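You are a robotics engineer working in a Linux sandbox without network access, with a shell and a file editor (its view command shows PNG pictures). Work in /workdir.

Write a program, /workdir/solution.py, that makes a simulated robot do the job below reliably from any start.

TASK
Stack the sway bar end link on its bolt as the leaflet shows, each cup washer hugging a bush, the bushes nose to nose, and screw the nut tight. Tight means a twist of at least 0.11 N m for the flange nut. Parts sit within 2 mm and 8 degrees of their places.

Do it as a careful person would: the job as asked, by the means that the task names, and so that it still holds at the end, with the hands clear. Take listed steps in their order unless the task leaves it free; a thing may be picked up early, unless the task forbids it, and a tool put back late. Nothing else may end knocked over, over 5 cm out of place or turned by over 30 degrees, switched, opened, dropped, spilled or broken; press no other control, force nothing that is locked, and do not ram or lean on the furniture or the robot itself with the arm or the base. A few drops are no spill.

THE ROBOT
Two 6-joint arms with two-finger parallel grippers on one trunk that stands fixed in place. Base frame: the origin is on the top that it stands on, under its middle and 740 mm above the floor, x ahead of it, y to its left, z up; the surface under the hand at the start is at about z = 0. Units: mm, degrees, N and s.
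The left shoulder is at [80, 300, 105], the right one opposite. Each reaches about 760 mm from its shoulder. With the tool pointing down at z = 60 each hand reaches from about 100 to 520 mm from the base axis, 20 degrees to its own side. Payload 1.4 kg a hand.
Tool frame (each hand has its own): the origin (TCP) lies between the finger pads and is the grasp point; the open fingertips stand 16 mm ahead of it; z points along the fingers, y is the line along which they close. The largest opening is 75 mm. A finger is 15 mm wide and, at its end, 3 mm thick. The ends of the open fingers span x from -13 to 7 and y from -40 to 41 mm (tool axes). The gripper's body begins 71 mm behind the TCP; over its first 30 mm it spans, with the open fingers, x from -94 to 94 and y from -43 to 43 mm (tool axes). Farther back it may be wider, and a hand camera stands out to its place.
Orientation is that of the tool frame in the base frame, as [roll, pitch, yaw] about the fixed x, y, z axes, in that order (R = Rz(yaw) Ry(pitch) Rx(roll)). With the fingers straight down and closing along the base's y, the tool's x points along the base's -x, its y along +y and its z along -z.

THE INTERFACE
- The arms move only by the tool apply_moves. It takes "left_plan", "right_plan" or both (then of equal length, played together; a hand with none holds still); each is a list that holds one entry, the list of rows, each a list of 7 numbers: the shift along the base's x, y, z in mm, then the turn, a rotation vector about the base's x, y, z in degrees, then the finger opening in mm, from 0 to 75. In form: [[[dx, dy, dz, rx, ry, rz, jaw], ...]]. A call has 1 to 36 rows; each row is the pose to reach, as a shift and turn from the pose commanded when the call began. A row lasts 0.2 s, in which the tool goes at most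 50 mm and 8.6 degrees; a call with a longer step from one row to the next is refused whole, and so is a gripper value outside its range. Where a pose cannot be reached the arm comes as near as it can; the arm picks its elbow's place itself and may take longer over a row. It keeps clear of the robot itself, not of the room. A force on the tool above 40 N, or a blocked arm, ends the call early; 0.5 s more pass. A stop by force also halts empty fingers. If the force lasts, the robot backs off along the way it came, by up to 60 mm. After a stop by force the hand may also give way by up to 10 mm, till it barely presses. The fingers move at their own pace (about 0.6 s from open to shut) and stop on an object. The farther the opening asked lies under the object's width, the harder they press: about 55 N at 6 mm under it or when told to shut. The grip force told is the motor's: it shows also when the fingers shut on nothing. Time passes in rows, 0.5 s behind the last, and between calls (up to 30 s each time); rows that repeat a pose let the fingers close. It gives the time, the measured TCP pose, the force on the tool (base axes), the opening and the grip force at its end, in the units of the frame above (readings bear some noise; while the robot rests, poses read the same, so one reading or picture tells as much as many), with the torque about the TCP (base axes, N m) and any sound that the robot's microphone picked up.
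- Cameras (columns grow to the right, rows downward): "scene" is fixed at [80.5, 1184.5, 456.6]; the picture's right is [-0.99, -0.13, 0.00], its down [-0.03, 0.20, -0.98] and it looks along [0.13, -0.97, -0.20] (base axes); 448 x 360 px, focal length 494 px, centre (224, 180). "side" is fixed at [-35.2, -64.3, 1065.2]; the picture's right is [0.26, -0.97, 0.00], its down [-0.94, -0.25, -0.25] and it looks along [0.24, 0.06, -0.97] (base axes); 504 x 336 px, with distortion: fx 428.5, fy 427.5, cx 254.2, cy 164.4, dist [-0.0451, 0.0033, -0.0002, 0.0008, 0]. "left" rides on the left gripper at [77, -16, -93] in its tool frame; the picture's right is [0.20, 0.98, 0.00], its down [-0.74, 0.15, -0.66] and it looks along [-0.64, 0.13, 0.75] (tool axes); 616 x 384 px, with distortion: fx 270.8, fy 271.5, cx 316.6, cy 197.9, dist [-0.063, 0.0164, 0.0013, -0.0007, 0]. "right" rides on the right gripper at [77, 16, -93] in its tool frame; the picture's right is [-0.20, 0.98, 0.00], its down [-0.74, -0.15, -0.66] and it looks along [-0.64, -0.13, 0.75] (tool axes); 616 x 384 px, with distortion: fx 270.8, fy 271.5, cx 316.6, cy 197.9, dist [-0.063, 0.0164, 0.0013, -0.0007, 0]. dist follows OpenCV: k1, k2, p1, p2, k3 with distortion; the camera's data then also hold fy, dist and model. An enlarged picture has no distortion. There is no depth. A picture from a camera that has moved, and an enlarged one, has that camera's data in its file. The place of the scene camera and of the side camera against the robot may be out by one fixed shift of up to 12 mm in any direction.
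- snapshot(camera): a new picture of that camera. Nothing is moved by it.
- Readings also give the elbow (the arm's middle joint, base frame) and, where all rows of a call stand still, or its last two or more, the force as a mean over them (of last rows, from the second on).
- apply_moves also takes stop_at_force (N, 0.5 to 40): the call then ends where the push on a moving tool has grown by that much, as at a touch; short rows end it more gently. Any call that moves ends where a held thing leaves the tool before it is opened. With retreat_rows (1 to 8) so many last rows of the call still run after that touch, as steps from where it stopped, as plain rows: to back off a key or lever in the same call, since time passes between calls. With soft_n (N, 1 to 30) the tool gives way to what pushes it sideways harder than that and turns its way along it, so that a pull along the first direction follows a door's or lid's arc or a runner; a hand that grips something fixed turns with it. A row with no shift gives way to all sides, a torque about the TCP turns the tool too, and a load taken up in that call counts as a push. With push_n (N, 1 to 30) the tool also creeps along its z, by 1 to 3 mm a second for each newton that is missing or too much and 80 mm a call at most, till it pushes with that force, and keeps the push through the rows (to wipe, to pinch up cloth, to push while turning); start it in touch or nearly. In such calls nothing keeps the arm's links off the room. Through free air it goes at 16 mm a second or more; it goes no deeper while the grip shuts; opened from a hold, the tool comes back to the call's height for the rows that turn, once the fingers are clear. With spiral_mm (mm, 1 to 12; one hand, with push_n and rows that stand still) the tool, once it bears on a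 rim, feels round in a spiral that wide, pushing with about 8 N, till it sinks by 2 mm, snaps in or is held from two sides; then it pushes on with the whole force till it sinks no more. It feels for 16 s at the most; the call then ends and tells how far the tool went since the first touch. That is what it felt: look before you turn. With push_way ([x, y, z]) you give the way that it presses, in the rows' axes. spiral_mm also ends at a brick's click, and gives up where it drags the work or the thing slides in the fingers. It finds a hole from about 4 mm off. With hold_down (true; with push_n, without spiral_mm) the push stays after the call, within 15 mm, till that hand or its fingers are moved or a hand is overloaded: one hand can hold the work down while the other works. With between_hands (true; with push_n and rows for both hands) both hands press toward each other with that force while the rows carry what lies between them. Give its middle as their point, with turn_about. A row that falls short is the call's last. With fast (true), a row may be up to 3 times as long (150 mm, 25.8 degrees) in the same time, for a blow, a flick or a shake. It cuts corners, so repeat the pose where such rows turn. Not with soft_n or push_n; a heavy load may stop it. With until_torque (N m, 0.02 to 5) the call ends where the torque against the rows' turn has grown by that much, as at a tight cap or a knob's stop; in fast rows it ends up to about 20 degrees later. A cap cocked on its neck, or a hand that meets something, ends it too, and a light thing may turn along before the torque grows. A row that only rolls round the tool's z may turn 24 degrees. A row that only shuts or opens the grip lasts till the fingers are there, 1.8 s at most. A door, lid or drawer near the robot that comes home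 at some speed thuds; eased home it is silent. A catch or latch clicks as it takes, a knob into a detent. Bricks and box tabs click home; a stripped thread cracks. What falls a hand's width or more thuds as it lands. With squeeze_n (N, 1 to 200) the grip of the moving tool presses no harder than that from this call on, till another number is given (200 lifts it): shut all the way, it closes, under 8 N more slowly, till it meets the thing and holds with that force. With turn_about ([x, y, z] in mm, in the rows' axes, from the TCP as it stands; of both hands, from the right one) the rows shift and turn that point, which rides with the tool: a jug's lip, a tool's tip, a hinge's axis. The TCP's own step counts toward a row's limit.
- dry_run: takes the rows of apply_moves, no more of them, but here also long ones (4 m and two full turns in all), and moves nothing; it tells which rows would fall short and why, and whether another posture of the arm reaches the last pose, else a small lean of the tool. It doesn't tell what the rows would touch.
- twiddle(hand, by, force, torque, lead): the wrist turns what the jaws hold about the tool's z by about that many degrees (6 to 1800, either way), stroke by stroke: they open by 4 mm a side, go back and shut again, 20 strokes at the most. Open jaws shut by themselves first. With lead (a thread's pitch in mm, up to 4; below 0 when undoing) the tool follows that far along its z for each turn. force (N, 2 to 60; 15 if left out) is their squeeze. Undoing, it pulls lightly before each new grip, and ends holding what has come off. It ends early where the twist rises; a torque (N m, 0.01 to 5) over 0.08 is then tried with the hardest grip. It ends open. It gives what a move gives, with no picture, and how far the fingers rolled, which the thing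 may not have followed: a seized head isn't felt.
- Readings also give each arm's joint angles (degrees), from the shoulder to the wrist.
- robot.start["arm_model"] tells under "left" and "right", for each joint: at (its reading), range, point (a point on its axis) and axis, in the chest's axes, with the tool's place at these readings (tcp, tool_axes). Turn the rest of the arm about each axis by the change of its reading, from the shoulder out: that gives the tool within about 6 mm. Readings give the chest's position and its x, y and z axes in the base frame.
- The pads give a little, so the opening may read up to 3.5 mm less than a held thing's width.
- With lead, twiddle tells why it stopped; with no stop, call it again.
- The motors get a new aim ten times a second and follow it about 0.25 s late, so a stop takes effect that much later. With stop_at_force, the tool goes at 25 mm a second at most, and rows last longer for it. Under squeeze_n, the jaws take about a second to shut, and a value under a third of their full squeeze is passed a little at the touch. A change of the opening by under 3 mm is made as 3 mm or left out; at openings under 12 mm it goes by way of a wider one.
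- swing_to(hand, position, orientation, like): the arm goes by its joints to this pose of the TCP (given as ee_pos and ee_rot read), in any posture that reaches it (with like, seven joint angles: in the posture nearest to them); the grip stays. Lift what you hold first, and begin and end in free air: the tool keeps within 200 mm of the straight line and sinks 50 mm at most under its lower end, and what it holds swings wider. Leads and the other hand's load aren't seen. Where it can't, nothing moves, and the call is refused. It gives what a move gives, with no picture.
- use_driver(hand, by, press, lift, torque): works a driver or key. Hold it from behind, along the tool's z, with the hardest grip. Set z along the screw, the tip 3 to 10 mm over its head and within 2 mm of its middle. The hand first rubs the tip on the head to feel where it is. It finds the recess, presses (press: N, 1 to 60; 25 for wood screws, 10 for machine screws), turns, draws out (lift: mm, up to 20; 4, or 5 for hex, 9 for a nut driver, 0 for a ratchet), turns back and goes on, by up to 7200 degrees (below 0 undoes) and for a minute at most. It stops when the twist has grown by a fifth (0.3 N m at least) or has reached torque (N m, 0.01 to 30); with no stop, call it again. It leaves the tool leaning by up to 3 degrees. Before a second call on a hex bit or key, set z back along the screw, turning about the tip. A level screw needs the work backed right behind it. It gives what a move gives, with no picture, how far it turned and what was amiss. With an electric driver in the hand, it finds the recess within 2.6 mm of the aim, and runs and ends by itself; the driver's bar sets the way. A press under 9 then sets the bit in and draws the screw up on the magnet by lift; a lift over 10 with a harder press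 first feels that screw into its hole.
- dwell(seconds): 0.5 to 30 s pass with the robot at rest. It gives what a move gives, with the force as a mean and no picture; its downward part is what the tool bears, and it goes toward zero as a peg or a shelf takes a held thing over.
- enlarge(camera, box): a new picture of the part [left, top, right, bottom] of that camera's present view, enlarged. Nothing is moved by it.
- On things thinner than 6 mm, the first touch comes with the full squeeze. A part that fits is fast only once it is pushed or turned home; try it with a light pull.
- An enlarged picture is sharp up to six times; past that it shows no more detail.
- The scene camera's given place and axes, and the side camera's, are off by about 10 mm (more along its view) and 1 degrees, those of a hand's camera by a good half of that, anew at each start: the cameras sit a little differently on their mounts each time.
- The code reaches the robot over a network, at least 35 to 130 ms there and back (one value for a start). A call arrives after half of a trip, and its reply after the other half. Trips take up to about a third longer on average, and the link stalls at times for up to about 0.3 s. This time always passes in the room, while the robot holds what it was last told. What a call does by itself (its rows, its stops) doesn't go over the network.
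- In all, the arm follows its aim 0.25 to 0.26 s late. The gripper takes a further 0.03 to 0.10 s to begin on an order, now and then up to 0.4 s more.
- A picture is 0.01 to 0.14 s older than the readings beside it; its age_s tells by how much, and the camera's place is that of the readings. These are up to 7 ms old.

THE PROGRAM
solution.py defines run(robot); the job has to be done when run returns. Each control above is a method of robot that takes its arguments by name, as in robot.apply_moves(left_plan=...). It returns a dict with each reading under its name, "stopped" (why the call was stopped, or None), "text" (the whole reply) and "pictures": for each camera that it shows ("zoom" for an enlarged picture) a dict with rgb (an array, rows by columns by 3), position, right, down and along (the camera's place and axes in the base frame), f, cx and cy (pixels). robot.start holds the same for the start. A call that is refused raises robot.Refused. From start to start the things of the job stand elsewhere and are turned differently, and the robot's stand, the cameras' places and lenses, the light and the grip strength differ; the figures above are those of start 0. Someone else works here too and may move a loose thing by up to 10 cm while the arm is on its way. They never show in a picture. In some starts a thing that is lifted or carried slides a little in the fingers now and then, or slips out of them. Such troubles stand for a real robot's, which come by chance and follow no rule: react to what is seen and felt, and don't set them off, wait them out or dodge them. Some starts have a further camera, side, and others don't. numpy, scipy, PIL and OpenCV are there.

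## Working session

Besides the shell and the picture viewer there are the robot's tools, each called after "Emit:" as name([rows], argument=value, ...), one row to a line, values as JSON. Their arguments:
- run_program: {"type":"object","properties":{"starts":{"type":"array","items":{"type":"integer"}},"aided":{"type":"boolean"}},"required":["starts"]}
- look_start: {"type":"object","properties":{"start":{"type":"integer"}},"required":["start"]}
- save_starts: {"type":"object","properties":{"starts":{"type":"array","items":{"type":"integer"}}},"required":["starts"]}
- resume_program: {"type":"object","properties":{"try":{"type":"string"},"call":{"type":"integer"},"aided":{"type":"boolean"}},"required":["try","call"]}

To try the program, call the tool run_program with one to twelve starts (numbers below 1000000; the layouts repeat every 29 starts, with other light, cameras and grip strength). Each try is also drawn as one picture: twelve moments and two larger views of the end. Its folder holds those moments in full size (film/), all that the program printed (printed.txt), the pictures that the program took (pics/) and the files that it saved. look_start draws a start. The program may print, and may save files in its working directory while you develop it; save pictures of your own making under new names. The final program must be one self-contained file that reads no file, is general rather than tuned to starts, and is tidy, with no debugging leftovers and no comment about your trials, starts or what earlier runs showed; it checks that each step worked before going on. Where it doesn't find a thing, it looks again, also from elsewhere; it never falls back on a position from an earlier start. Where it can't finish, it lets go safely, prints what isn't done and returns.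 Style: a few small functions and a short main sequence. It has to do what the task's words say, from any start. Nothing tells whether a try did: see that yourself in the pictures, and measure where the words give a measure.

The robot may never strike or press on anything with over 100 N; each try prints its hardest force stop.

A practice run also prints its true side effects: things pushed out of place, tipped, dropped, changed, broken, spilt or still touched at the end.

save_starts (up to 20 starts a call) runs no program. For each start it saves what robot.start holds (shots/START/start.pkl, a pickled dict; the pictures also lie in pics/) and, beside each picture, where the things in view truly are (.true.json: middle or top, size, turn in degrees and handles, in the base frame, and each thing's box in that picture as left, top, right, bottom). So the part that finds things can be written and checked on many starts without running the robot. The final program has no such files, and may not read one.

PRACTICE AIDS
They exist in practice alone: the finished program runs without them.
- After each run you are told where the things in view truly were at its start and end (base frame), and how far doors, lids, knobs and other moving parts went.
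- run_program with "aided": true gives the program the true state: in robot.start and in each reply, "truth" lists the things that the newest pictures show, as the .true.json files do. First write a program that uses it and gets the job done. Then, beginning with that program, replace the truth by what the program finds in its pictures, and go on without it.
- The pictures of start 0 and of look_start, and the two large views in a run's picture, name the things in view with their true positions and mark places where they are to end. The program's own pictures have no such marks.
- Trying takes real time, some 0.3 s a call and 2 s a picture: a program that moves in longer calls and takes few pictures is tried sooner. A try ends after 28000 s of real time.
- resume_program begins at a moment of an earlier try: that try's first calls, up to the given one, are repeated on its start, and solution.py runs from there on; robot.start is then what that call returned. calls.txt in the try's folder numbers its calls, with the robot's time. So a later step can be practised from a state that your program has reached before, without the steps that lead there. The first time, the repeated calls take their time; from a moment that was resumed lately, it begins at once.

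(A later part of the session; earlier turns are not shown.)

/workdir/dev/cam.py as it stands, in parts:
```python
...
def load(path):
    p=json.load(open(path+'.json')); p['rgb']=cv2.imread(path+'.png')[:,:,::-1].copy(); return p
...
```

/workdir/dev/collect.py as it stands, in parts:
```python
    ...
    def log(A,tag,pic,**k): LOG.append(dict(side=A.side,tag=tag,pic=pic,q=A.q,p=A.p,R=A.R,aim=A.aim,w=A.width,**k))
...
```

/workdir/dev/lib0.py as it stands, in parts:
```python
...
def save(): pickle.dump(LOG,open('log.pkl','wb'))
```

Emit:
run_program(starts=[0,1,2,7,8,9,12,15,17,18,25,26], aided=true)

```text
start 0: the program ran to its end; ended at 81 s after 80 calls; force stops 0; side effects: none; picture: runs/009_start0/film.png
truly, at the start (base frame, mm): cup washer middle [306.0, 252.0, 27.0], turned -94.0 degrees; blue link bush middle [384.0, -118.0, 10.0], turned -152.0 degrees; blue link bush middle [224.0, -257.0, 22.0], turned -100.0 degrees; cup washer middle [302.0, 192.0, 24.0], turned -94.0 degrees; spacer tube middle [238.0, -70.0, 23.0], turned -84.0 degrees; cup washer middle [358.0, 188.0, 27.0], turned -94.0 degrees; yellow link bush middle [284.0, 48.0, 14.0], turned 17.0 degrees; yellow link bush middle [280.0, -267.0, 22.0], turned -100.0 degrees; cup washer middle [362.0, 248.0, 24.0], turned -94.0 degrees; flange nut middle [241.0, 60.0, 6.0], turned -175.0 degrees; washer board middle [330.0, 190.0, 15.0], turned -94.0 degrees; bush board middle [263.0, -203.0, 11.0], turned -100.0 degrees; end link leaflet middle [580.0, -142.0, 133.0], turned -88.0 degrees
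truly, at the end (base frame, mm): cup washer middle [306.0, 252.0, 27.0], turned -94.0 degrees; blue link bush middle [384.0, -118.0, 10.0], turned -152.0 degrees; blue link bush middle [224.0, -257.0, 22.0], turned -100.0 degrees; cup washer middle [302.0, 192.0, 24.0], turned -94.0 degrees; spacer tube middle [238.0, -70.0, 23.0], turned -84.0 degrees; cup washer middle [358.0, 188.0, 27.0], turned -94.0 degrees; yellow link bush middle [284.0, 48.0, 14.0], turned 17.0 degrees; yellow link bush middle [280.0, -267.0, 22.0], turned -100.0 degrees; cup washer middle [362.0, 248.0, 24.0], turned -94.0 degrees; flange nut middle [241.0, 60.0, 6.0], turned -175.0 degrees; bush board middle [263.0, -203.0, 11.0], turned -100.0 degrees; washer board middle [330.0, 190.0, 15.0], turned -94.0 degrees; end link leaflet middle [580.0, -142.0, 133.0], turned -88.0 degrees

start 1: the program ran to its end; ended at 79 s after 80 calls; force stops 0; side effects: none; picture: runs/009_start1/film.png
truly, at the start (base frame, mm): cup washer middle [159.0, 456.0, 27.0], turned -55.0 degrees; blue link bush middle [250.0, 12.0, 14.0], turned 94.0 degrees; blue link bush middle [297.0, -96.0, 22.0], turned -89.0 degrees; cup washer middle [194.0, 406.0, 24.0], turned -55.0 degrees; spacer tube middle [204.0, 35.0, 23.0], turned 6.0 degrees; cup washer middle [240.0, 439.0, 27.0], turned -55.0 degrees; yellow link bush middle [199.0, -7.0, 10.0], turned -74.0 degrees; yellow link bush middle [353.0, -95.0, 22.0], turned -89.0 degrees; cup washer middle [205.0, 488.0, 24.0], turned -55.0 degrees; flange nut middle [440.0, 571.0, 6.0], turned -51.0 degrees; washer board middle [217.0, 423.0, 15.0], turned -55.0 degrees; bush board middle [324.0, -35.0, 11.0], turned -89.0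 degrees; nylon cam middle [360.0, 1005.0, 13.0], turned -90.0 degrees
truly, at the end (base frame, mm): cup washer middle [159.0, 456.0, 27.0], turned -55.0 degrees; blue link bush middle [250.0, 12.0, 14.0], turned 94.0 degrees; blue link bush middle [297.0, -96.0, 22.0], turned -89.0 degrees; cup washer middle [194.0, 406.0, 24.0], turned -55.0 degrees; spacer tube middle [204.0, 35.0, 23.0], turned 6.0 degrees; cup washer middle [240.0, 439.0, 27.0], turned -55.0 degrees; yellow link bush middle [199.0, -7.0, 10.0], turned -74.0 degrees; yellow link bush middle [353.0, -95.0, 22.0], turned -89.0 degrees; cup washer middle [205.0, 488.0, 24.0], turned -55.0 degrees; flange nut middle [440.0, 571.0, 6.0], turned -51.0 degrees; washer board middle [217.0, 423.0, 15.0], turned -55.0 degrees; end link leaflet middle [522.0, 160.0, 133.0], turned -96.0 degrees; bush board middle [324.0, -35.0, 11.0], turned -89.0 degrees
short right [-40. -15.  90.  80.  75.  65.] [-35. -15.  90.  80.  75.  65.] 
short right [-40. -15.  90.  80.  75.  65.] [-35. -15.  90.  81.  75.  65.] 
short right [-40. -15.  90.  80.  75.  65.] [-35. -15.  90.  80.  75.  65.] 
short right [-40. -25. 105.  80.  55. 100.] [-35. -16.  92.  80.  71.  74.] 
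short right [-45. -25.  85.  75.  55. -60.] [-42. -24.  90.  69.  48. -59.]

start 2: the program ran to its end; ended at 80 s after 80 calls; force stops 0; side effects: none; picture: runs/009_start2/film.png
truly, at the start (base frame, mm): cup washer middle [345.0, 230.0, 27.0], turned -123.0 degrees; blue link bush middle [224.0, -127.0, 10.0], turned -15.0 degrees; blue link bush middle [354.0, -334.0, 22.0], turned -66.0 degrees; cup washer middle [313.0, 179.0, 24.0], turned -123.0 degrees; spacer tube middle [367.0, -12.0, 23.0], turned -50.0 degrees; cup washer middle [360.0, 149.0, 27.0], turned -123.0 degrees; yellow link bush middle [434.0, -211.0, 10.0], turned 97.0 degrees; yellow link bush middle [405.0, -311.0, 22.0], turned -66.0 degrees; cup washer middle [392.0, 199.0, 24.0], turned -123.0 degrees; flange nut middle [265.0, -80.0, 11.0], turned 31.0 degrees; bush board middle [355.0, -268.0, 11.0], turned -66.0 degrees; washer board middle [336.0, 164.0, 15.0], turned -123.0 degrees; end link leaflet middle [594.0, 19.0, 133.0], turned -94.0 degrees
truly, at the end (base frame, mm): cup washer middle [345.0, 230.0, 27.0], turned -123.0 degrees; blue link bush middle [224.0, -127.0, 10.0], turned -15.0 degrees; blue link bush middle [354.0, -334.0, 22.0], turned -66.0 degrees; cup washer middle [313.0, 179.0, 24.0], turned -123.0 degrees; spacer tube middle [367.0, -12.0, 23.0], turned -50.0 degrees; cup washer middle [360.0, 149.0, 27.0], turned -123.0 degrees; yellow link bush middle [434.0, -211.0, 10.0], turned 97.0 degrees; yellow link bush middle [405.0, -311.0, 22.0], turned -66.0 degrees; cup washer middle [392.0, 199.0, 24.0], turned -123.0 degrees; flange nut middle [265.0, -80.0, 11.0], turned 31.0 degrees; bush board middle [355.0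, -268.0, 11.0], turned -66.0 degrees; washer board middle [336.0, 164.0, 15.0], turned -123.0 degrees

start 7: the program ran to its end; ended at 83 s after 80 calls; force stops 0; side effects: none; picture: runs/009_start7/film.png
truly, at the start (base frame, mm): cup washer middle [297.0, 260.0, 27.0], turned -90.0 degrees; blue link bush middle [329.0, -418.0, 10.0], turned -93.0 degrees; blue link bush middle [371.0, -334.0, 22.0], turned -84.0 degrees; cup washer middle [297.0, 200.0, 24.0], turned -90.0 degrees; spacer tube middle [336.0, 48.0, 8.0], turned 1.0 degrees; cup washer middle [353.0, 200.0, 27.0], turned -90.0 degrees; yellow link bush middle [470.0, -278.0, 10.0], turned 160.0 degrees; yellow link bush middle [427.0, -328.0, 22.0], turned -84.0 degrees; cup washer middle [353.0, 260.0, 24.0], turned -90.0 degrees; flange nut middle [162.0, 247.0, 6.0], turned 34.0 degrees; bush board middle [392.0, -271.0, 11.0], turned -84.0 degrees; washer board middle [325.0, 200.0, 15.0], turned -90.0 degrees; end link leaflet middle [520.0, 64.0, 133.0], turned -84.0 degrees
truly, at the end (base frame, mm): cup washer middle [297.0, 260.0, 27.0], turned -90.0 degrees; blue link bush middle [329.0, -418.0, 10.0], turned -93.0 degrees; blue link bush middle [371.0, -334.0, 22.0], turned -84.0 degrees; cup washer middle [297.0, 200.0, 24.0], turned -90.0 degrees; spacer tube middle [336.0, 48.0, 8.0], turned 1.0 degrees; cup washer middle [353.0, 200.0, 27.0], turned -90.0 degrees; yellow link bush middle [470.0, -278.0, 10.0], turned 160.0 degrees; yellow link bush middle [427.0, -328.0, 22.0], turned -84.0 degrees; cup washer middle [353.0, 260.0, 24.0], turned -90.0 degrees; flange nut middle [162.0, 247.0, 6.0], turned 34.0 degrees; bush board middle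 [392.0, -271.0, 11.0], turned -84.0 degrees; washer board middle [325.0, 200.0, 15.0], turned -90.0 degrees; end link leaflet middle [520.0, 64.0, 133.0], turned -84.0 degrees

start 8: the program ran to its end; ended at 81 s after 80 calls; force stops 0; side effects: none; picture: runs/009_start8/film.png
truly, at the start (base frame, mm): cup washer middle [169.0, 174.0, 27.0], turned -86.0 degrees; blue link bush middle [438.0, -438.0, 10.0], turned 127.0 degrees; blue link bush middle [301.0, -383.0, 22.0], turned -91.0 degrees; cup washer middle [173.0, 114.0, 24.0], turned -86.0 degrees; spacer tube middle [219.0, -382.0, 23.0], turned -56.0 degrees; cup washer middle [229.0, 118.0, 27.0], turned -86.0 degrees; yellow link bush middle [313.0, -179.0, 20.0], turned 14.0 degrees; yellow link bush middle [357.0, -384.0, 22.0], turned -91.0 degrees; cup washer middle [225.0, 178.0, 24.0], turned -86.0 degrees; flange nut middle [305.0, 5.0, 6.0], turned -120.0 degrees; bush board middle [330.0, -323.0, 11.0], turned -91.0 degrees; end link leaflet middle [587.0, -128.0, 133.0], turned -90.0 degrees; washer board middle [201.0, 116.0, 15.0], turned -86.0 degrees; nylon cam middle [360.0, 705.0, 13.0], turned -90.0 degrees
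truly, at the end (base frame, mm): cup washer middle [169.0, 174.0, 27.0], turned -86.0 degrees; blue link bush middle [438.0, -438.0, 10.0], turned 127.0 degrees; blue link bush middle [301.0, -383.0, 22.0], turned -91.0 degrees; cup washer middle [173.0, 114.0, 24.0], turned -86.0 degrees; spacer tube middle [219.0, -382.0, 23.0], turned -56.0 degrees; cup washer middle [229.0, 118.0, 27.0], turned -86.0 degrees; yellow link bush middle [313.0, -179.0, 20.0], turned 14.0 degrees; yellow link bush middle [357.0, -384.0, 22.0], turned -91.0 degrees; cup washer middle [225.0, 178.0, 24.0], turned -86.0 degrees; flange nut middle [305.0, 5.0, 6.0], turned -120.0 degrees; bush board middle [330.0, -323.0, 11.0], turned -91.0 degrees; washer board middle [201.0, 116.0, 15.0], turned -86.0 degrees; nylon cam middle [360.0, 705.0, 13.0], turned -90.0 degrees; end link leaflet middle [587.0, -128.0, 133.0], turned -90.0 degrees

start 9: the program ran to its end; ended at 83 s after 80 calls; force stops 0; side effects: none; picture: runs/009_start9/film.png
truly, at the start (base frame, mm): cup washer middle [209.0, 338.0, 27.0], turned -64.0 degrees; blue link bush middle [327.0, 110.0, 20.0], turned -152.0 degrees; blue link bush middle [331.0, -226.0, 22.0], turned -89.0 degrees; cup washer middle [236.0, 284.0, 24.0], turned -64.0 degrees; spacer tube middle [401.0, 51.0, 23.0], turned 1.0 degrees; cup washer middle [286.0, 309.0, 27.0], turned -64.0 degrees; yellow link bush middle [221.0, -93.0, 10.0], turned 31.0 degrees; yellow link bush middle [387.0, -224.0, 22.0], turned -89.0 degrees; cup washer middle [259.0, 363.0, 24.0], turned -64.0 degrees; flange nut middle [262.0, 214.0, 18.0], turned -168.0 degrees; bush board middle [357.0, -165.0, 11.0], turned -89.0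 degrees; washer board middle [261.0, 297.0, 15.0], turned -64.0 degrees; end link leaflet middle [553.0, 63.0, 133.0], turned -96.0 degrees
truly, at the end (base frame, mm): cup washer middle [209.0, 338.0, 27.0], turned -64.0 degrees; blue link bush middle [327.0, 110.0, 20.0], turned -152.0 degrees; blue link bush middle [331.0, -226.0, 22.0], turned -89.0 degrees; cup washer middle [236.0, 284.0, 24.0], turned -64.0 degrees; spacer tube middle [401.0, 51.0, 23.0], turned 1.0 degrees; cup washer middle [286.0, 309.0, 27.0], turned -64.0 degrees; yellow link bush middle [221.0, -93.0, 10.0], turned 31.0 degrees; yellow link bush middle [387.0, -224.0, 22.0], turned -89.0 degrees; cup washer middle [259.0, 363.0, 24.0], turned -64.0 degrees; flange nut middle [262.0, 214.0, 18.0], turned -168.0 degrees; washer board middle [261.0, 297.0, 15.0], turned -64.0 degrees; bush board middle [357.0, -165.0, 11.0], turned -89.0 degrees

start 12: the program ran to its end; ended at 82 s after 80 calls; force stops 0; side effects: none; picture: runs/009_start12/film.png
truly, at the start (base frame, mm): cup washer middle [170.0, 445.0, 27.0], turned -90.0 degrees; blue link bush middle [375.0, 189.0, 10.0], turned -10.0 degrees; blue link bush middle [172.0, -71.0, 22.0], turned -115.0 degrees; cup washer middle [170.0, 385.0, 24.0], turned -90.0 degrees; spacer tube middle [183.0, 8.0, 35.0], turned -78.0 degrees; cup washer middle [226.0, 386.0, 27.0], turned -90.0 degrees; yellow link bush middle [416.0, -142.0, 10.0], turned -38.0 degrees; yellow link bush middle [222.0, -94.0, 22.0], turned -115.0 degrees; cup washer middle [226.0, 446.0, 24.0], turned -90.0 degrees; flange nut middle [396.0, 435.0, 6.0], turned -172.0 degrees; washer board middle [198.0, 385.0, 15.0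], turned -90.0 degrees; bush board middle [222.0, -28.0, 11.0], turned -115.0 degrees; nylon cam middle [360.0, 1005.0, 13.0], turned -90.0 degrees
truly, at the end (base frame, mm): cup washer middle [170.0, 445.0, 27.0], turned -90.0 degrees; blue link bush middle [375.0, 189.0, 10.0], turned -10.0 degrees; blue link bush middle [172.0, -71.0, 22.0], turned -115.0 degrees; cup washer middle [170.0, 385.0, 24.0], turned -90.0 degrees; spacer tube middle [183.0, 8.0, 35.0], turned -78.0 degrees; cup washer middle [226.0, 386.0, 27.0], turned -90.0 degrees; yellow link bush middle [416.0, -142.0, 10.0], turned -38.0 degrees; yellow link bush middle [222.0, -94.0, 22.0], turned -115.0 degrees; cup washer middle [226.0, 446.0, 24.0], turned -90.0 degrees; flange nut middle [396.0, 435.0, 6.0], turned -172.0 degrees; washer board middle [198.0, 385.0, 15.0], turned -90.0 degrees; end link leaflet middle [592.0, 223.0, 133.0], turned -88.0 degrees; bush board middle [222.0, -28.0, 11.0], turned -115.0 degrees
short right [-40. -15.  90.  80.  75.  65.] [-34. -15.  90.  81.  75.  65.] 
short right [-40. -15.  90.  80.  75.  65.] [-34. -15.  90.  81.  75.  65.] 
short right [-40. -15.  90.  80.  75.  65.] [-34. -15.  90.  81.  75.  65.] 
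short right [-40. -25. 105.  80.  55. 100.] [-35. -16.  92.  80.  71.  73.] 
short right [-45. -25.  85.  75.  55. -60.] [-41. -24.  91.  68.  49. -59.]

start 15: the program ran to its end; ended at 82 s after 80 calls; force stops 0; side effects: none; picture: runs/009_start15/film.png
truly, at the start (base frame, mm): cup washer middle [189.0, 246.0, 27.0], turned -98.0 degrees; blue link bush middle [243.0, -252.0, 10.0], turned -126.0 degrees; blue link bush middle [211.0, -197.0, 22.0], turned -104.0 degrees; cup washer middle [181.0, 186.0, 24.0], turned -98.0 degrees; spacer tube middle [452.0, -178.0, 23.0], turned 68.0 degrees; cup washer middle [236.0, 179.0, 27.0], turned -98.0 degrees; yellow link bush middle [298.0, 5.0, 14.0], turned -80.0 degrees; yellow link bush middle [266.0, -210.0, 22.0], turned -104.0 degrees; cup washer middle [244.0, 238.0, 24.0], turned -98.0 degrees; flange nut middle [236.0, -5.0, 6.0], turned -126.0 degrees; end link leaflet middle [499.0, 158.0, 133.0], turned -90.0 degrees; bush board middle [253.0, -145.0, 11.0], turned -104.0 degrees; washer board middle [209.0, 183.0, 15.0], turned -98.0 degrees
truly, at the end (base frame, mm): cup washer middle [189.0, 246.0, 27.0], turned -98.0 degrees; blue link bush middle [243.0, -252.0, 10.0], turned -126.0 degrees; blue link bush middle [211.0, -197.0, 22.0], turned -104.0 degrees; cup washer middle [181.0, 186.0, 24.0], turned -98.0 degrees; spacer tube middle [452.0, -178.0, 23.0], turned 68.0 degrees; cup washer middle [236.0, 179.0, 27.0], turned -98.0 degrees; yellow link bush middle [298.0, 5.0, 14.0], turned -80.0 degrees; yellow link bush middle [266.0, -210.0, 22.0], turned -104.0 degrees; cup washer middle [244.0, 238.0, 24.0], turned -98.0 degrees; flange nut middle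 [236.0, -5.0, 6.0], turned -126.0 degrees; washer board middle [209.0, 183.0, 15.0], turned -98.0 degrees; bush board middle [253.0, -145.0, 11.0], turned -104.0 degrees; end link leaflet middle [499.0, 158.0, 133.0], turned -90.0 degrees

start 17: the program ran to its end; ended at 87 s after 80 calls; force stops 0; side effects: none; picture: runs/009_start17/film.png
truly, at the start (base frame, mm): cup washer middle [143.0, 151.0, 27.0], turned -62.0 degrees; blue link bush middle [313.0, -294.0, 10.0], turned 20.0 degrees; blue link bush middle [356.0, -458.0, 22.0], turned -74.0 degrees; cup washer middle [171.0, 98.0, 24.0], turned -62.0 degrees; spacer tube middle [231.0, -378.0, 23.0], turned -135.0 degrees; cup washer middle [220.0, 124.0, 27.0], turned -62.0 degrees; yellow link bush middle [360.0, -231.0, 10.0], turned -30.0 degrees; yellow link bush middle [410.0, -442.0, 22.0], turned -74.0 degrees; cup washer middle [192.0, 177.0, 24.0], turned -62.0 degrees; flange nut middle [422.0, -14.0, 6.0], turned -10.0 degrees; washer board middle [195.0, 111.0, 15.0], turned -62.0 degrees; bush board middle [366.0, -392.0, 11.0], turned -74.0 degrees
truly, at the end (base frame, mm): cup washer middle [143.0, 151.0, 27.0], turned -62.0 degrees; blue link bush middle [313.0, -294.0, 10.0], turned 20.0 degrees; blue link bush middle [356.0, -458.0, 22.0], turned -74.0 degrees; cup washer middle [171.0, 98.0, 24.0], turned -62.0 degrees; spacer tube middle [231.0, -378.0, 23.0], turned -135.0 degrees; cup washer middle [220.0, 124.0, 27.0], turned -62.0 degrees; yellow link bush middle [360.0, -231.0, 10.0], turned -30.0 degrees; yellow link bush middle [410.0, -442.0, 22.0], turned -74.0 degrees; cup washer middle [192.0, 177.0, 24.0], turned -62.0 degrees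; flange nut middle [422.0, -14.0, 6.0], turned -10.0 degrees; bush board middle [366.0, -392.0, 11.0], turned -74.0 degrees; washer board middle [195.0, 111.0, 15.0], turned -62.0 degrees; end link leaflet middle [595.0, -138.0, 133.0], turned -85.0 degrees

start 18: the program ran to its end; ended at 81 s after 80 calls; force stops 0; side effects: none; picture: runs/009_start18/film.png
truly, at the start (base frame, mm): cup washer middle [300.0, 227.0, 27.0], turned -91.0 degrees; blue link bush middle [343.0, -409.0, 10.0], turned -115.0 degrees; blue link bush middle [280.0, -337.0, 22.0], turned -79.0 degrees; cup washer middle [299.0, 167.0, 24.0], turned -91.0 degrees; spacer tube middle [310.0, -143.0, 23.0], turned -77.0 degrees; cup washer middle [355.0, 167.0, 27.0], turned -91.0 degrees; yellow link bush middle [349.0, -14.0, 14.0], turned 19.0 degrees; yellow link bush middle [335.0, -327.0, 22.0], turned -79.0 degrees; cup washer middle [356.0, 227.0, 24.0], turned -91.0 degrees; flange nut middle [287.0, 100.0, 18.0], turned -116.0 degrees; bush board middle [296.0, -273.0, 11.0], turned -79.0 degrees; washer board middle [327.0, 167.0, 15.0], turned -91.0 degrees; end link leaflet middle [553.0, -37.0, 133.0], turned -77.0 degrees
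truly, at the end (base frame, mm): cup washer middle [300.0, 227.0, 27.0], turned -91.0 degrees; blue link bush middle [343.0, -409.0, 10.0], turned -115.0 degrees; blue link bush middle [280.0, -337.0, 22.0], turned -79.0 degrees; cup washer middle [299.0, 167.0, 24.0], turned -91.0 degrees; spacer tube middle [310.0, -143.0, 23.0], turned -77.0 degrees; cup washer middle [355.0, 167.0, 27.0], turned -91.0 degrees; yellow link bush middle [349.0, -14.0, 14.0], turned 19.0 degrees; yellow link bush middle [335.0, -327.0, 22.0], turned -79.0 degrees; cup washer middle [356.0, 227.0, 24.0], turned -91.0 degrees; flange nut middle [287.0, 100.0, 18.0], turned -116.0 degrees; bush board middle [296.0, -273.0, 11.0], turned -79.0 degrees; washer board middle [327.0, 167.0, 15.0], turned -91.0 degrees

start 25: the program ran to its end; ended at 82 s after 80 calls; force stops 0; side effects: none; picture: runs/009_start25/film.png
truly, at the start (base frame, mm): cup washer middle [259.0, 254.0, 27.0], turned -109.0 degrees; blue link bush middle [396.0, -253.0, 10.0], turned 8.0 degrees; blue link bush middle [284.0, -297.0, 22.0], turned -99.0 degrees; cup washer middle [240.0, 198.0, 24.0], turned -109.0 degrees; spacer tube middle [314.0, -90.0, 8.0], turned -79.0 degrees; cup washer middle [293.0, 179.0, 27.0], turned -109.0 degrees; yellow link bush middle [412.0, -110.0, 10.0], turned 78.0 degrees; yellow link bush middle [339.0, -306.0, 22.0], turned -99.0 degrees; cup washer middle [312.0, 236.0, 24.0], turned -109.0 degrees; flange nut middle [351.0, 370.0, 6.0], turned -20.0 degrees; bush board middle [322.0, -242.0, 11.0], turned -99.0 degrees; washer board middle [266.0, 188.0, 15.0], turned -109.0 degrees; end link leaflet middle [570.0, -56.0, 133.0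], turned -95.0 degrees
truly, at the end (base frame, mm): cup washer middle [259.0, 254.0, 27.0], turned -109.0 degrees; blue link bush middle [396.0, -253.0, 10.0], turned 8.0 degrees; blue link bush middle [284.0, -297.0, 22.0], turned -99.0 degrees; cup washer middle [240.0, 198.0, 24.0], turned -109.0 degrees; spacer tube middle [314.0, -90.0, 8.0], turned -79.0 degrees; cup washer middle [293.0, 179.0, 27.0], turned -109.0 degrees; yellow link bush middle [412.0, -110.0, 10.0], turned 78.0 degrees; yellow link bush middle [339.0, -306.0, 22.0], turned -99.0 degrees; cup washer middle [312.0, 236.0, 24.0], turned -109.0 degrees; flange nut middle [351.0, 370.0, 6.0], turned -20.0 degrees; bush board middle [322.0, -242.0, 11.0], turned -99.0 degrees; washer board middle [266.0, 188.0, 15.0], turned -109.0 degrees

start 26: the program ran to its end; ended at 82 s after 80 calls; force stops 0; side effects: none; picture: runs/009_start26/film.png
truly, at the start (base frame, mm): cup washer middle [172.0, 183.0, 27.0], turned -99.0 degrees; blue link bush middle [256.0, -72.0, 10.0], turned -88.0 degrees; blue link bush middle [259.0, -445.0, 22.0], turned -82.0 degrees; cup washer middle [162.0, 123.0, 24.0], turned -99.0 degrees; spacer tube middle [422.0, -383.0, 23.0], turned -170.0 degrees; cup washer middle [218.0, 114.0, 27.0], turned -99.0 degrees; yellow link bush middle [361.0, -56.0, 10.0], turned -151.0 degrees; yellow link bush middle [314.0, -438.0, 22.0], turned -82.0 degrees; cup washer middle [227.0, 173.0, 24.0], turned -99.0 degrees; flange nut middle [287.0, -228.0, 6.0], turned -136.0 degrees; bush board middle [278.0, -382.0, 11.0], turned -82.0 degrees; end link leaflet middle [504.0, -56.0, 133.0], turned -91.0 degrees; washer board middle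 [190.0, 119.0, 15.0], turned -99.0 degrees; nylon cam middle [360.0, 705.0, 13.0], turned -90.0 degrees
truly, at the end (base frame, mm): cup washer middle [172.0, 183.0, 27.0], turned -99.0 degrees; blue link bush middle [256.0, -72.0, 10.0], turned -88.0 degrees; blue link bush middle [259.0, -445.0, 22.0], turned -82.0 degrees; cup washer middle [162.0, 123.0, 24.0], turned -99.0 degrees; spacer tube middle [422.0, -383.0, 23.0], turned -170.0 degrees; cup washer middle [218.0, 114.0, 27.0], turned -99.0 degrees; yellow link bush middle [361.0, -56.0, 10.0], turned -151.0 degrees; yellow link bush middle [314.0, -438.0, 22.0], turned -82.0 degrees; cup washer middle [227.0, 173.0, 24.0], turned -99.0 degrees; flange nut middle [287.0, -228.0, 6.0], turned -136.0 degrees; bush board middle [278.0, -382.0, 11.0], turned -82.0 degrees; washer board middle [190.0, 119.0, 15.0], turned -99.0 degrees; nylon cam middle [360.0, 705.0, 13.0], turned -90.0 degrees; end link leaflet middle [504.0, -56.0, 133.0], turned -91.0 degrees
```

```bash
cd /workdir; ls runs | tail -12; python3 - <<'E'
import pickle,glob,numpy as np
from PIL import Image
L,st=pickle.load(open(glob.glob('runs/009_start2/log.pkl')[0],'rb'))
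Z=[l for l in L if l['tag']=='view']
im=Image.new('RGB',(400*5,250*5))
for i,l in enumerate(Z): im.paste(Image.fromarray(l['pic']['rgb']).resize((400,250)),(400*(i%5),250*(i//5)))
im.save('dev/m.png')
E
```

```text
009_start0
009_start1
009_start12
009_start15
009_start17
009_start18
009_start2
009_start25
009_start26
009_start7
009_start8
009_start9
```

View /workdir/dev/m.png

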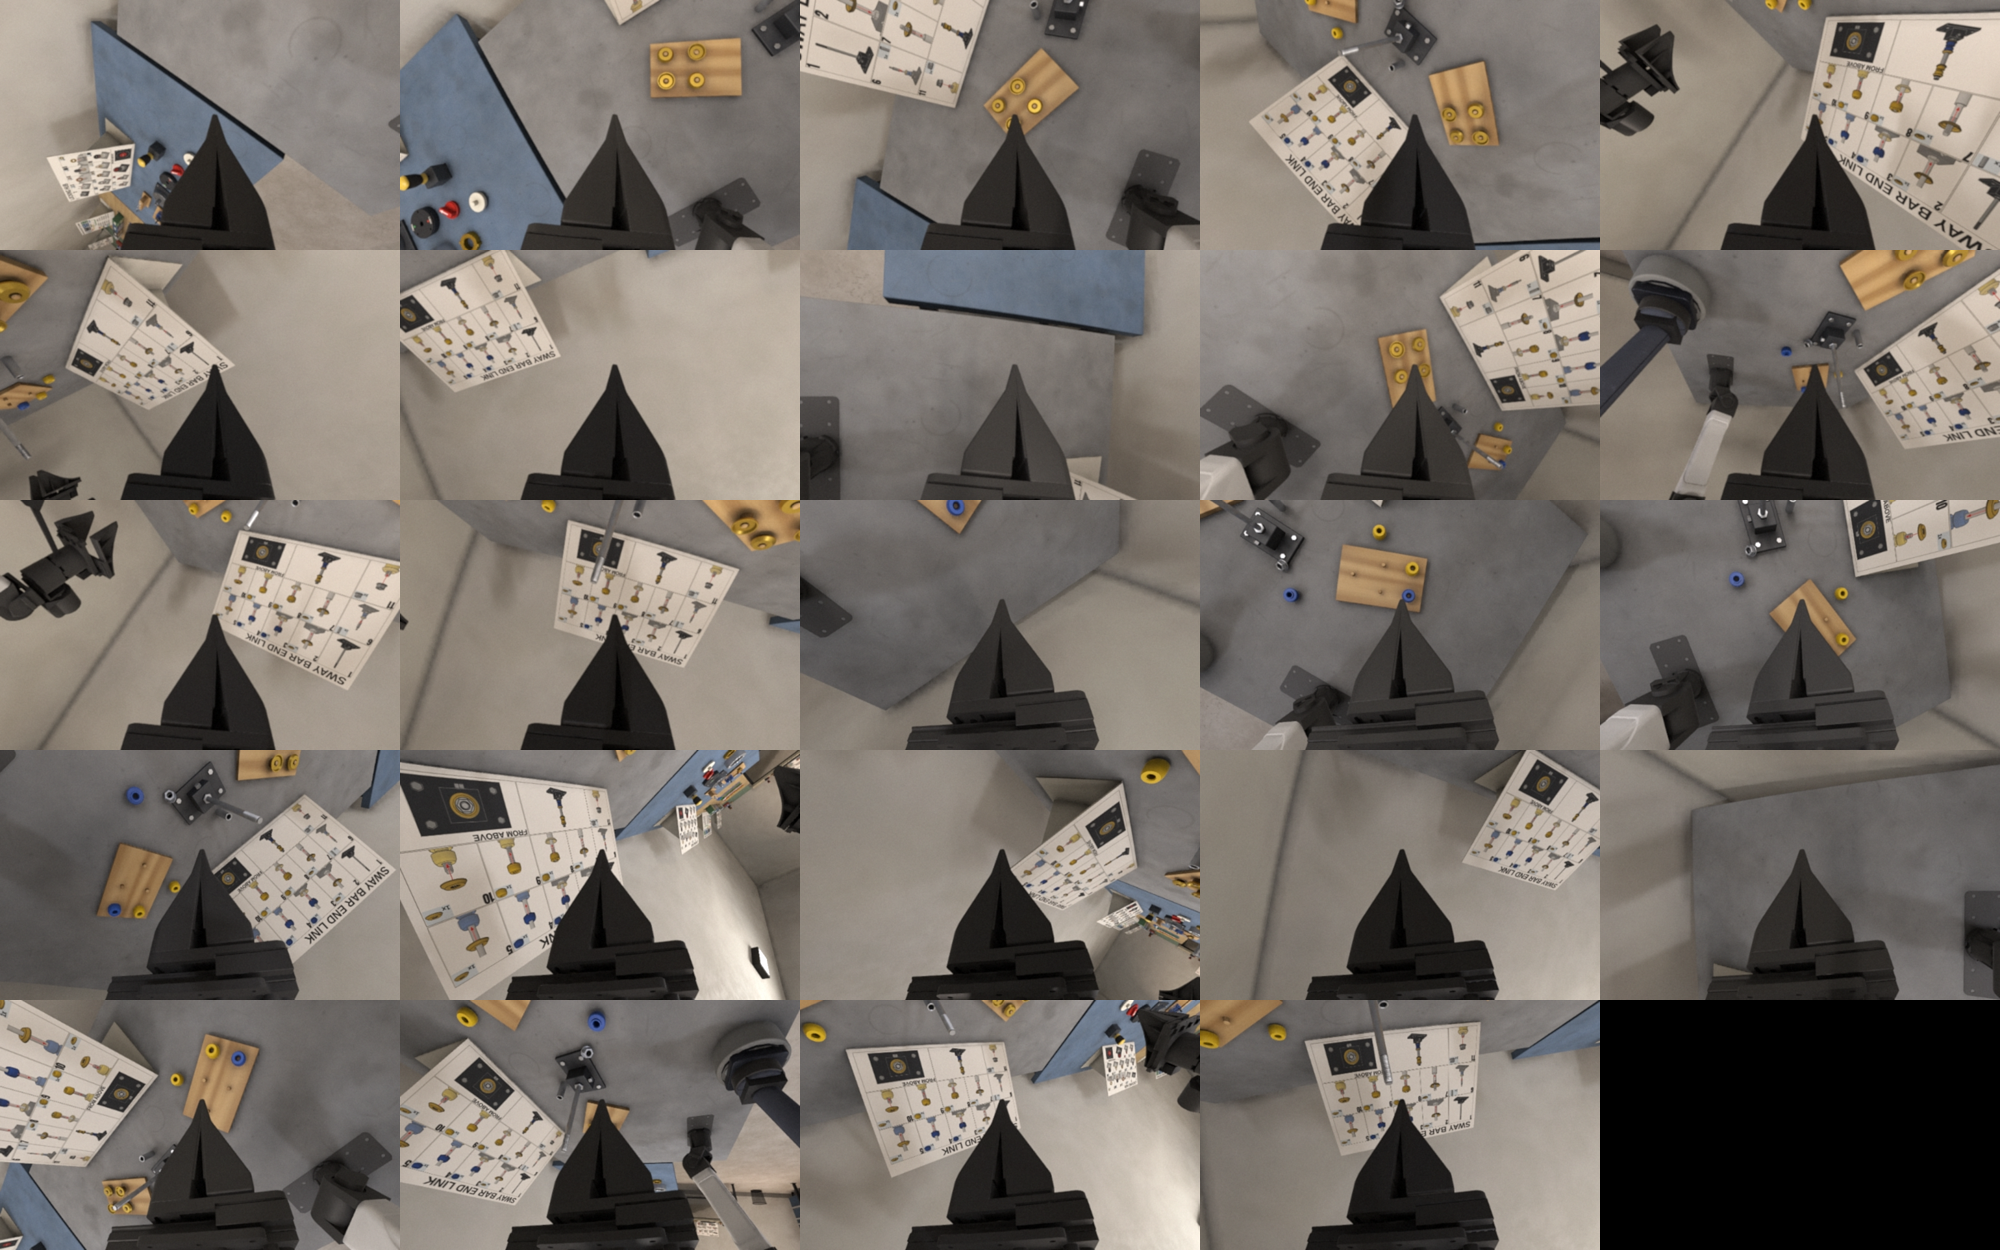

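```bash
cd /workdir && ls dev runs && wc -l dev/*.py && cat dev/core.py dev/arm.py dev/collect.py dev/build.sh
```

```text
dev:
arm.py
build.sh
cal0.pkl
cal1.py
cam.py
collect.py
core.py
design.py
dims.py
fitk.py
kin.py
lib0.py
ls2.py
m.png
m0.png
m1.png
mont.py
s0.pkl
sfm.py
tr0.pkl
vis.py

runs:
003_start5
004_start0
006_start0
007_start0
007_start16
008_start0
008_start16
008_start3
008_start4
009_start0
009_start1
009_start12
009_start15
009_start17
009_start18
009_start2
009_start25
009_start26
009_start7
009_start8
009_start9
   28 dev/arm.py
   50 dev/cal1.py
   22 dev/cam.py
   27 dev/collect.py
   37 dev/core.py
   47 dev/design.py
   43 dev/dims.py
   30 dev/fitk.py
   49 dev/kin.py
   43 dev/lib0.py
   15 dev/ls2.py
   11 dev/mont.py
   70 dev/sfm.py
   70 dev/vis.py
  542 total
import numpy as np, cv2
from scipy.spatial.transform import Rotation
from scipy.optimize import least_squares
UP=np.array([0,0,1.])
JOINTS=[0,1,3,4,5,6]
def unit(v):
    v=np.asarray(v,float); return v/np.maximum(np.linalg.norm(v,axis=-1,keepdims=True),1e-9)
def turn(v):
    v=np.asarray(v,float)
    return Rotation.from_rotvec(v.reshape(-1,3),degrees=True).as_matrix().reshape(v.shape+(3,))
def turn_of(R):
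    return Rotation.from_matrix(R.reshape(-1,3,3)).as_rotvec(degrees=True).reshape(R.shape[:-1])
def mv(R,v): return (R@np.asarray(v,float)[...,None])[...,0]
def T(R): return np.swapaxes(R,-1,-2)
class Chain:
    def __init__(s,start,side):
        m=start['arm_model'][side]
        s.at=np.array(m['at'])[JOINTS]; s.range=np.array(m['range'])[JOINTS]
        s.points=np.array(m['point'])[JOINTS]+start['chest position']; s.axes=unit(np.array(m['axis'])[JOINTS])
        s.tcp=np.array(m['tcp'])+start['chest position']; s.tool=turn(turn_of(np.array(m['tool_axes']).T))
    def fk(s,q,full=False):
        Q=turn((np.asarray(q)-s.at)[...,None]*s.axes);R=np.eye(3);t=np.zeros(3);A=[];P=[]
        for j in range(6):
            t=mv(R,s.points[j]-Q[...,j,:,:]@s.points[j])+t;R=R@Q[...,j,:,:]
            A.append(R@s.axes[j]);P.append(R@s.points[j]+t)
        p=R@s.tcp+t
        return (p,R@s.tool,np.stack(A,-2),np.stack(P,-2)) if full else (p,R@s.tool)
    def ik(s,p,R,q):
        q=np.broadcast_to(q,p.shape[:-1]+(6,)).astype(float)
        for i in range(30):
            pp,RR,A,P=s.fk(q,True)
            e=np.concatenate([p-pp,3*turn_of(R@T(RR))],-1)
            if np.abs(e).max()<.01:break
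            J=np.concatenate([np.radians(np.cross(A,pp[...,None,:]-P)),3*A],-1)
            d=np.linalg.solve(J@T(J)+.01*np.eye(6),J@e[...,None])[...,0]
            q=q+d/np.maximum(1,np.abs(d).max(-1,keepdims=True)/25)
        return q,np.linalg.norm(e,axis=-1)
from core import *
from vis import *
class Arm:
    def __init__(s,robot,side):
        s.robot,s.side,s.chain=robot,side,Chain(robot.start,side)
        s.lens=robot.start['pictures'][side];s.jaw=75.
        s.read(robot.start);s.aim=s.chain.fk(s.q)
        v=View(s.lens);p,R=s.aim;s.mount=((v.eye-p)@R,R.T@v.R)
    def read(s,r):
        s.reply=r;s.p=np.array(r[s.side+'_ee_pos']);s.R=Rotation.from_euler('xyz',r[s.side+'_ee_rot'],degrees=True).as_matrix()
        s.q=s.chain.ik(s.p,s.R,np.array(r[s.side+'_joint angles'])[JOINTS])[0];s.width=r[s.side+'_gripper_width']
    def play(s,path,jaw=None,**kw):
        s.jaw=s.jaw if jaw is None else jaw
        path=np.array(path)
        for part in np.array_split(path,(len(path)+23)//24):
            p,R=s.chain.fk(part);rows=np.c_[p-s.aim[0],turn_of(R@s.aim[1].T),np.full(len(p),s.jaw)]
            s.read(s.robot.apply_moves(**{s.side+'_plan':[rows.tolist()]},**kw));s.aim=p[-1],R[-1]
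            if np.linalg.norm(s.p-p[-1])>15: print('short',s.side,part[-1].round(),s.q.round(),s.reply['text'][:0]);s.aim=s.p,s.R
    def glide(s,q,hold=0,**kw):
        q0=s.chain.ik(*s.aim,s.q)[0];t=np.linspace(0,1,200)[:,None];Q=q0+(q-q0)*t;p,R=s.chain.fk(Q)
        d=np.r_[0,np.cumsum(np.maximum(np.linalg.norm(np.diff(p,axis=0),axis=1)/40,np.linalg.norm(turn_of(R[1:]@T(R[:-1])),axis=1)/8)+1e-9)]
        k=np.interp(np.linspace(0,d[-1],int(d[-1])+2)[1:],d,t[:,0]);s.play(list(q0+(q-q0)*k[:,None])+[q]*hold,**kw)
    def pixel(s,P):
        p,R=s.chain.fk(s.q);x=(P-p-R@s.mount[0])@R@s.mount[1];L=s.lens
        return cv2.projectPoints(x[None],np.zeros(3),np.zeros(3),np.array([[L['f'],0,L['cx']],[0,L['fy'],L['cy']],[0,0,1.]]),np.array(L['dist']))[0].ravel()
    def zoom(s,uv,k):
        half=np.array([308,192])/k;uv=np.clip(uv,half,[616,384]-half)
        return s.robot.enlarge(camera=s.side,box=np.round(np.r_[uv-half,uv+half]).astype(int).tolist())['pictures']['zoom']
import pickle
VIEWS=[[-40,-15,90,80,75,65],[-40,-25,105,80,55,100],[-10,-25,105,80,55,85],[25,-15,90,82,70,50],[20,5,85,50,50,-5],[-20,-20,120,25,55,-70],[-45,-25,85,75,55,-60],
 [0,-10,100,75,130,-100],[35,-35,110,80,115,-110],[60,-25,100,83,90,-20],[45,-5,60,80,80,25],[70,-10,95,60,125,50]]
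def run(robot):
    LOG=[];things=[t for t in robot.start['truth']['things'] if 'board' not in t['name'] and 'leaf' not in t['name'] and 'cam' not in t['name']] if isinstance(robot.start['truth'],dict) else [t for t in robot.start['truth'] if 'board' not in t['name'] and 'leaf' not in t['name'] and 'cam' not in t['name']]
    arms=[Arm(robot,s) for s in ('left','right')]
    def log(A,tag,pic,**k): LOG.append(dict(side=A.side,tag=tag,pic=pic,q=A.q,p=A.p,R=A.R,aim=A.aim,w=A.width,**k))
    best={}
    for A in arms:
        p,R=A.chain.fk(np.array(VIEWS,float));eye=p+R@A.mount[0]
        for k,t in enumerate(things):
            d=np.array(t['centre'])-eye;x=np.einsum('ni,nij->nj',d,R@A.mount[1]);u,v=(x[:,:2]/np.maximum(x[:,2:],1)*271+[316,198]).T;n=np.linalg.norm(d,axis=1)
            cost=n+4*abs(np.degrees(np.arccos(-d[:,2]/n))-35)+1e4*~((u>30)&(u<590)&(v>25)&(v<280)&(np.abs(u-316)>(v-135)*.75))
            best.setdefault(k,[]);best[k]+=[(c,A.side,i) for i,c in enumerate(cost) if c<1e4]
    for A in arms:
        log(A,'start',robot.start['pictures'][A.side])
        q=A.q.copy();q[1:4]=[-15,90,82];q[0]=min(q[0],-20);A.glide(q)
    for A in arms:
        for i,q in enumerate(VIEWS):
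            A.glide(np.array(q,float),jaw=75 if i==0 else 0,hold=2)
            if i==0:
                log(A,'fingers',A.zoom(np.array([316,175]),3.2));A.glide(np.array(q,float),jaw=20,hold=3);log(A,'fingers',A.zoom(np.array([316,175]),6));A.glide(np.array(q,float),jaw=0,hold=3)
            log(A,'view',robot.snapshot(camera=A.side)['pictures'][A.side],i=i)
            for k,t in enumerate(things):
                if (A.side,i) in [b[1:] for b in sorted(best[k])[:2]]: log(A,'part',A.zoom(A.pixel(np.array(t['centre'])),5),thing=t,i=i)
        A.glide(np.array([-20,-25,100,80,90,0.]))
    pickle.dump((LOG,{k:v for k,v in robot.start.items() if k!='pictures'}),open('log.pkl','wb'))
#!/bin/bash
cd /workdir/dev; for f in "$@"; do grep -v -E '^from (core|vis|arm) import' $f; done > ../solution.py
```

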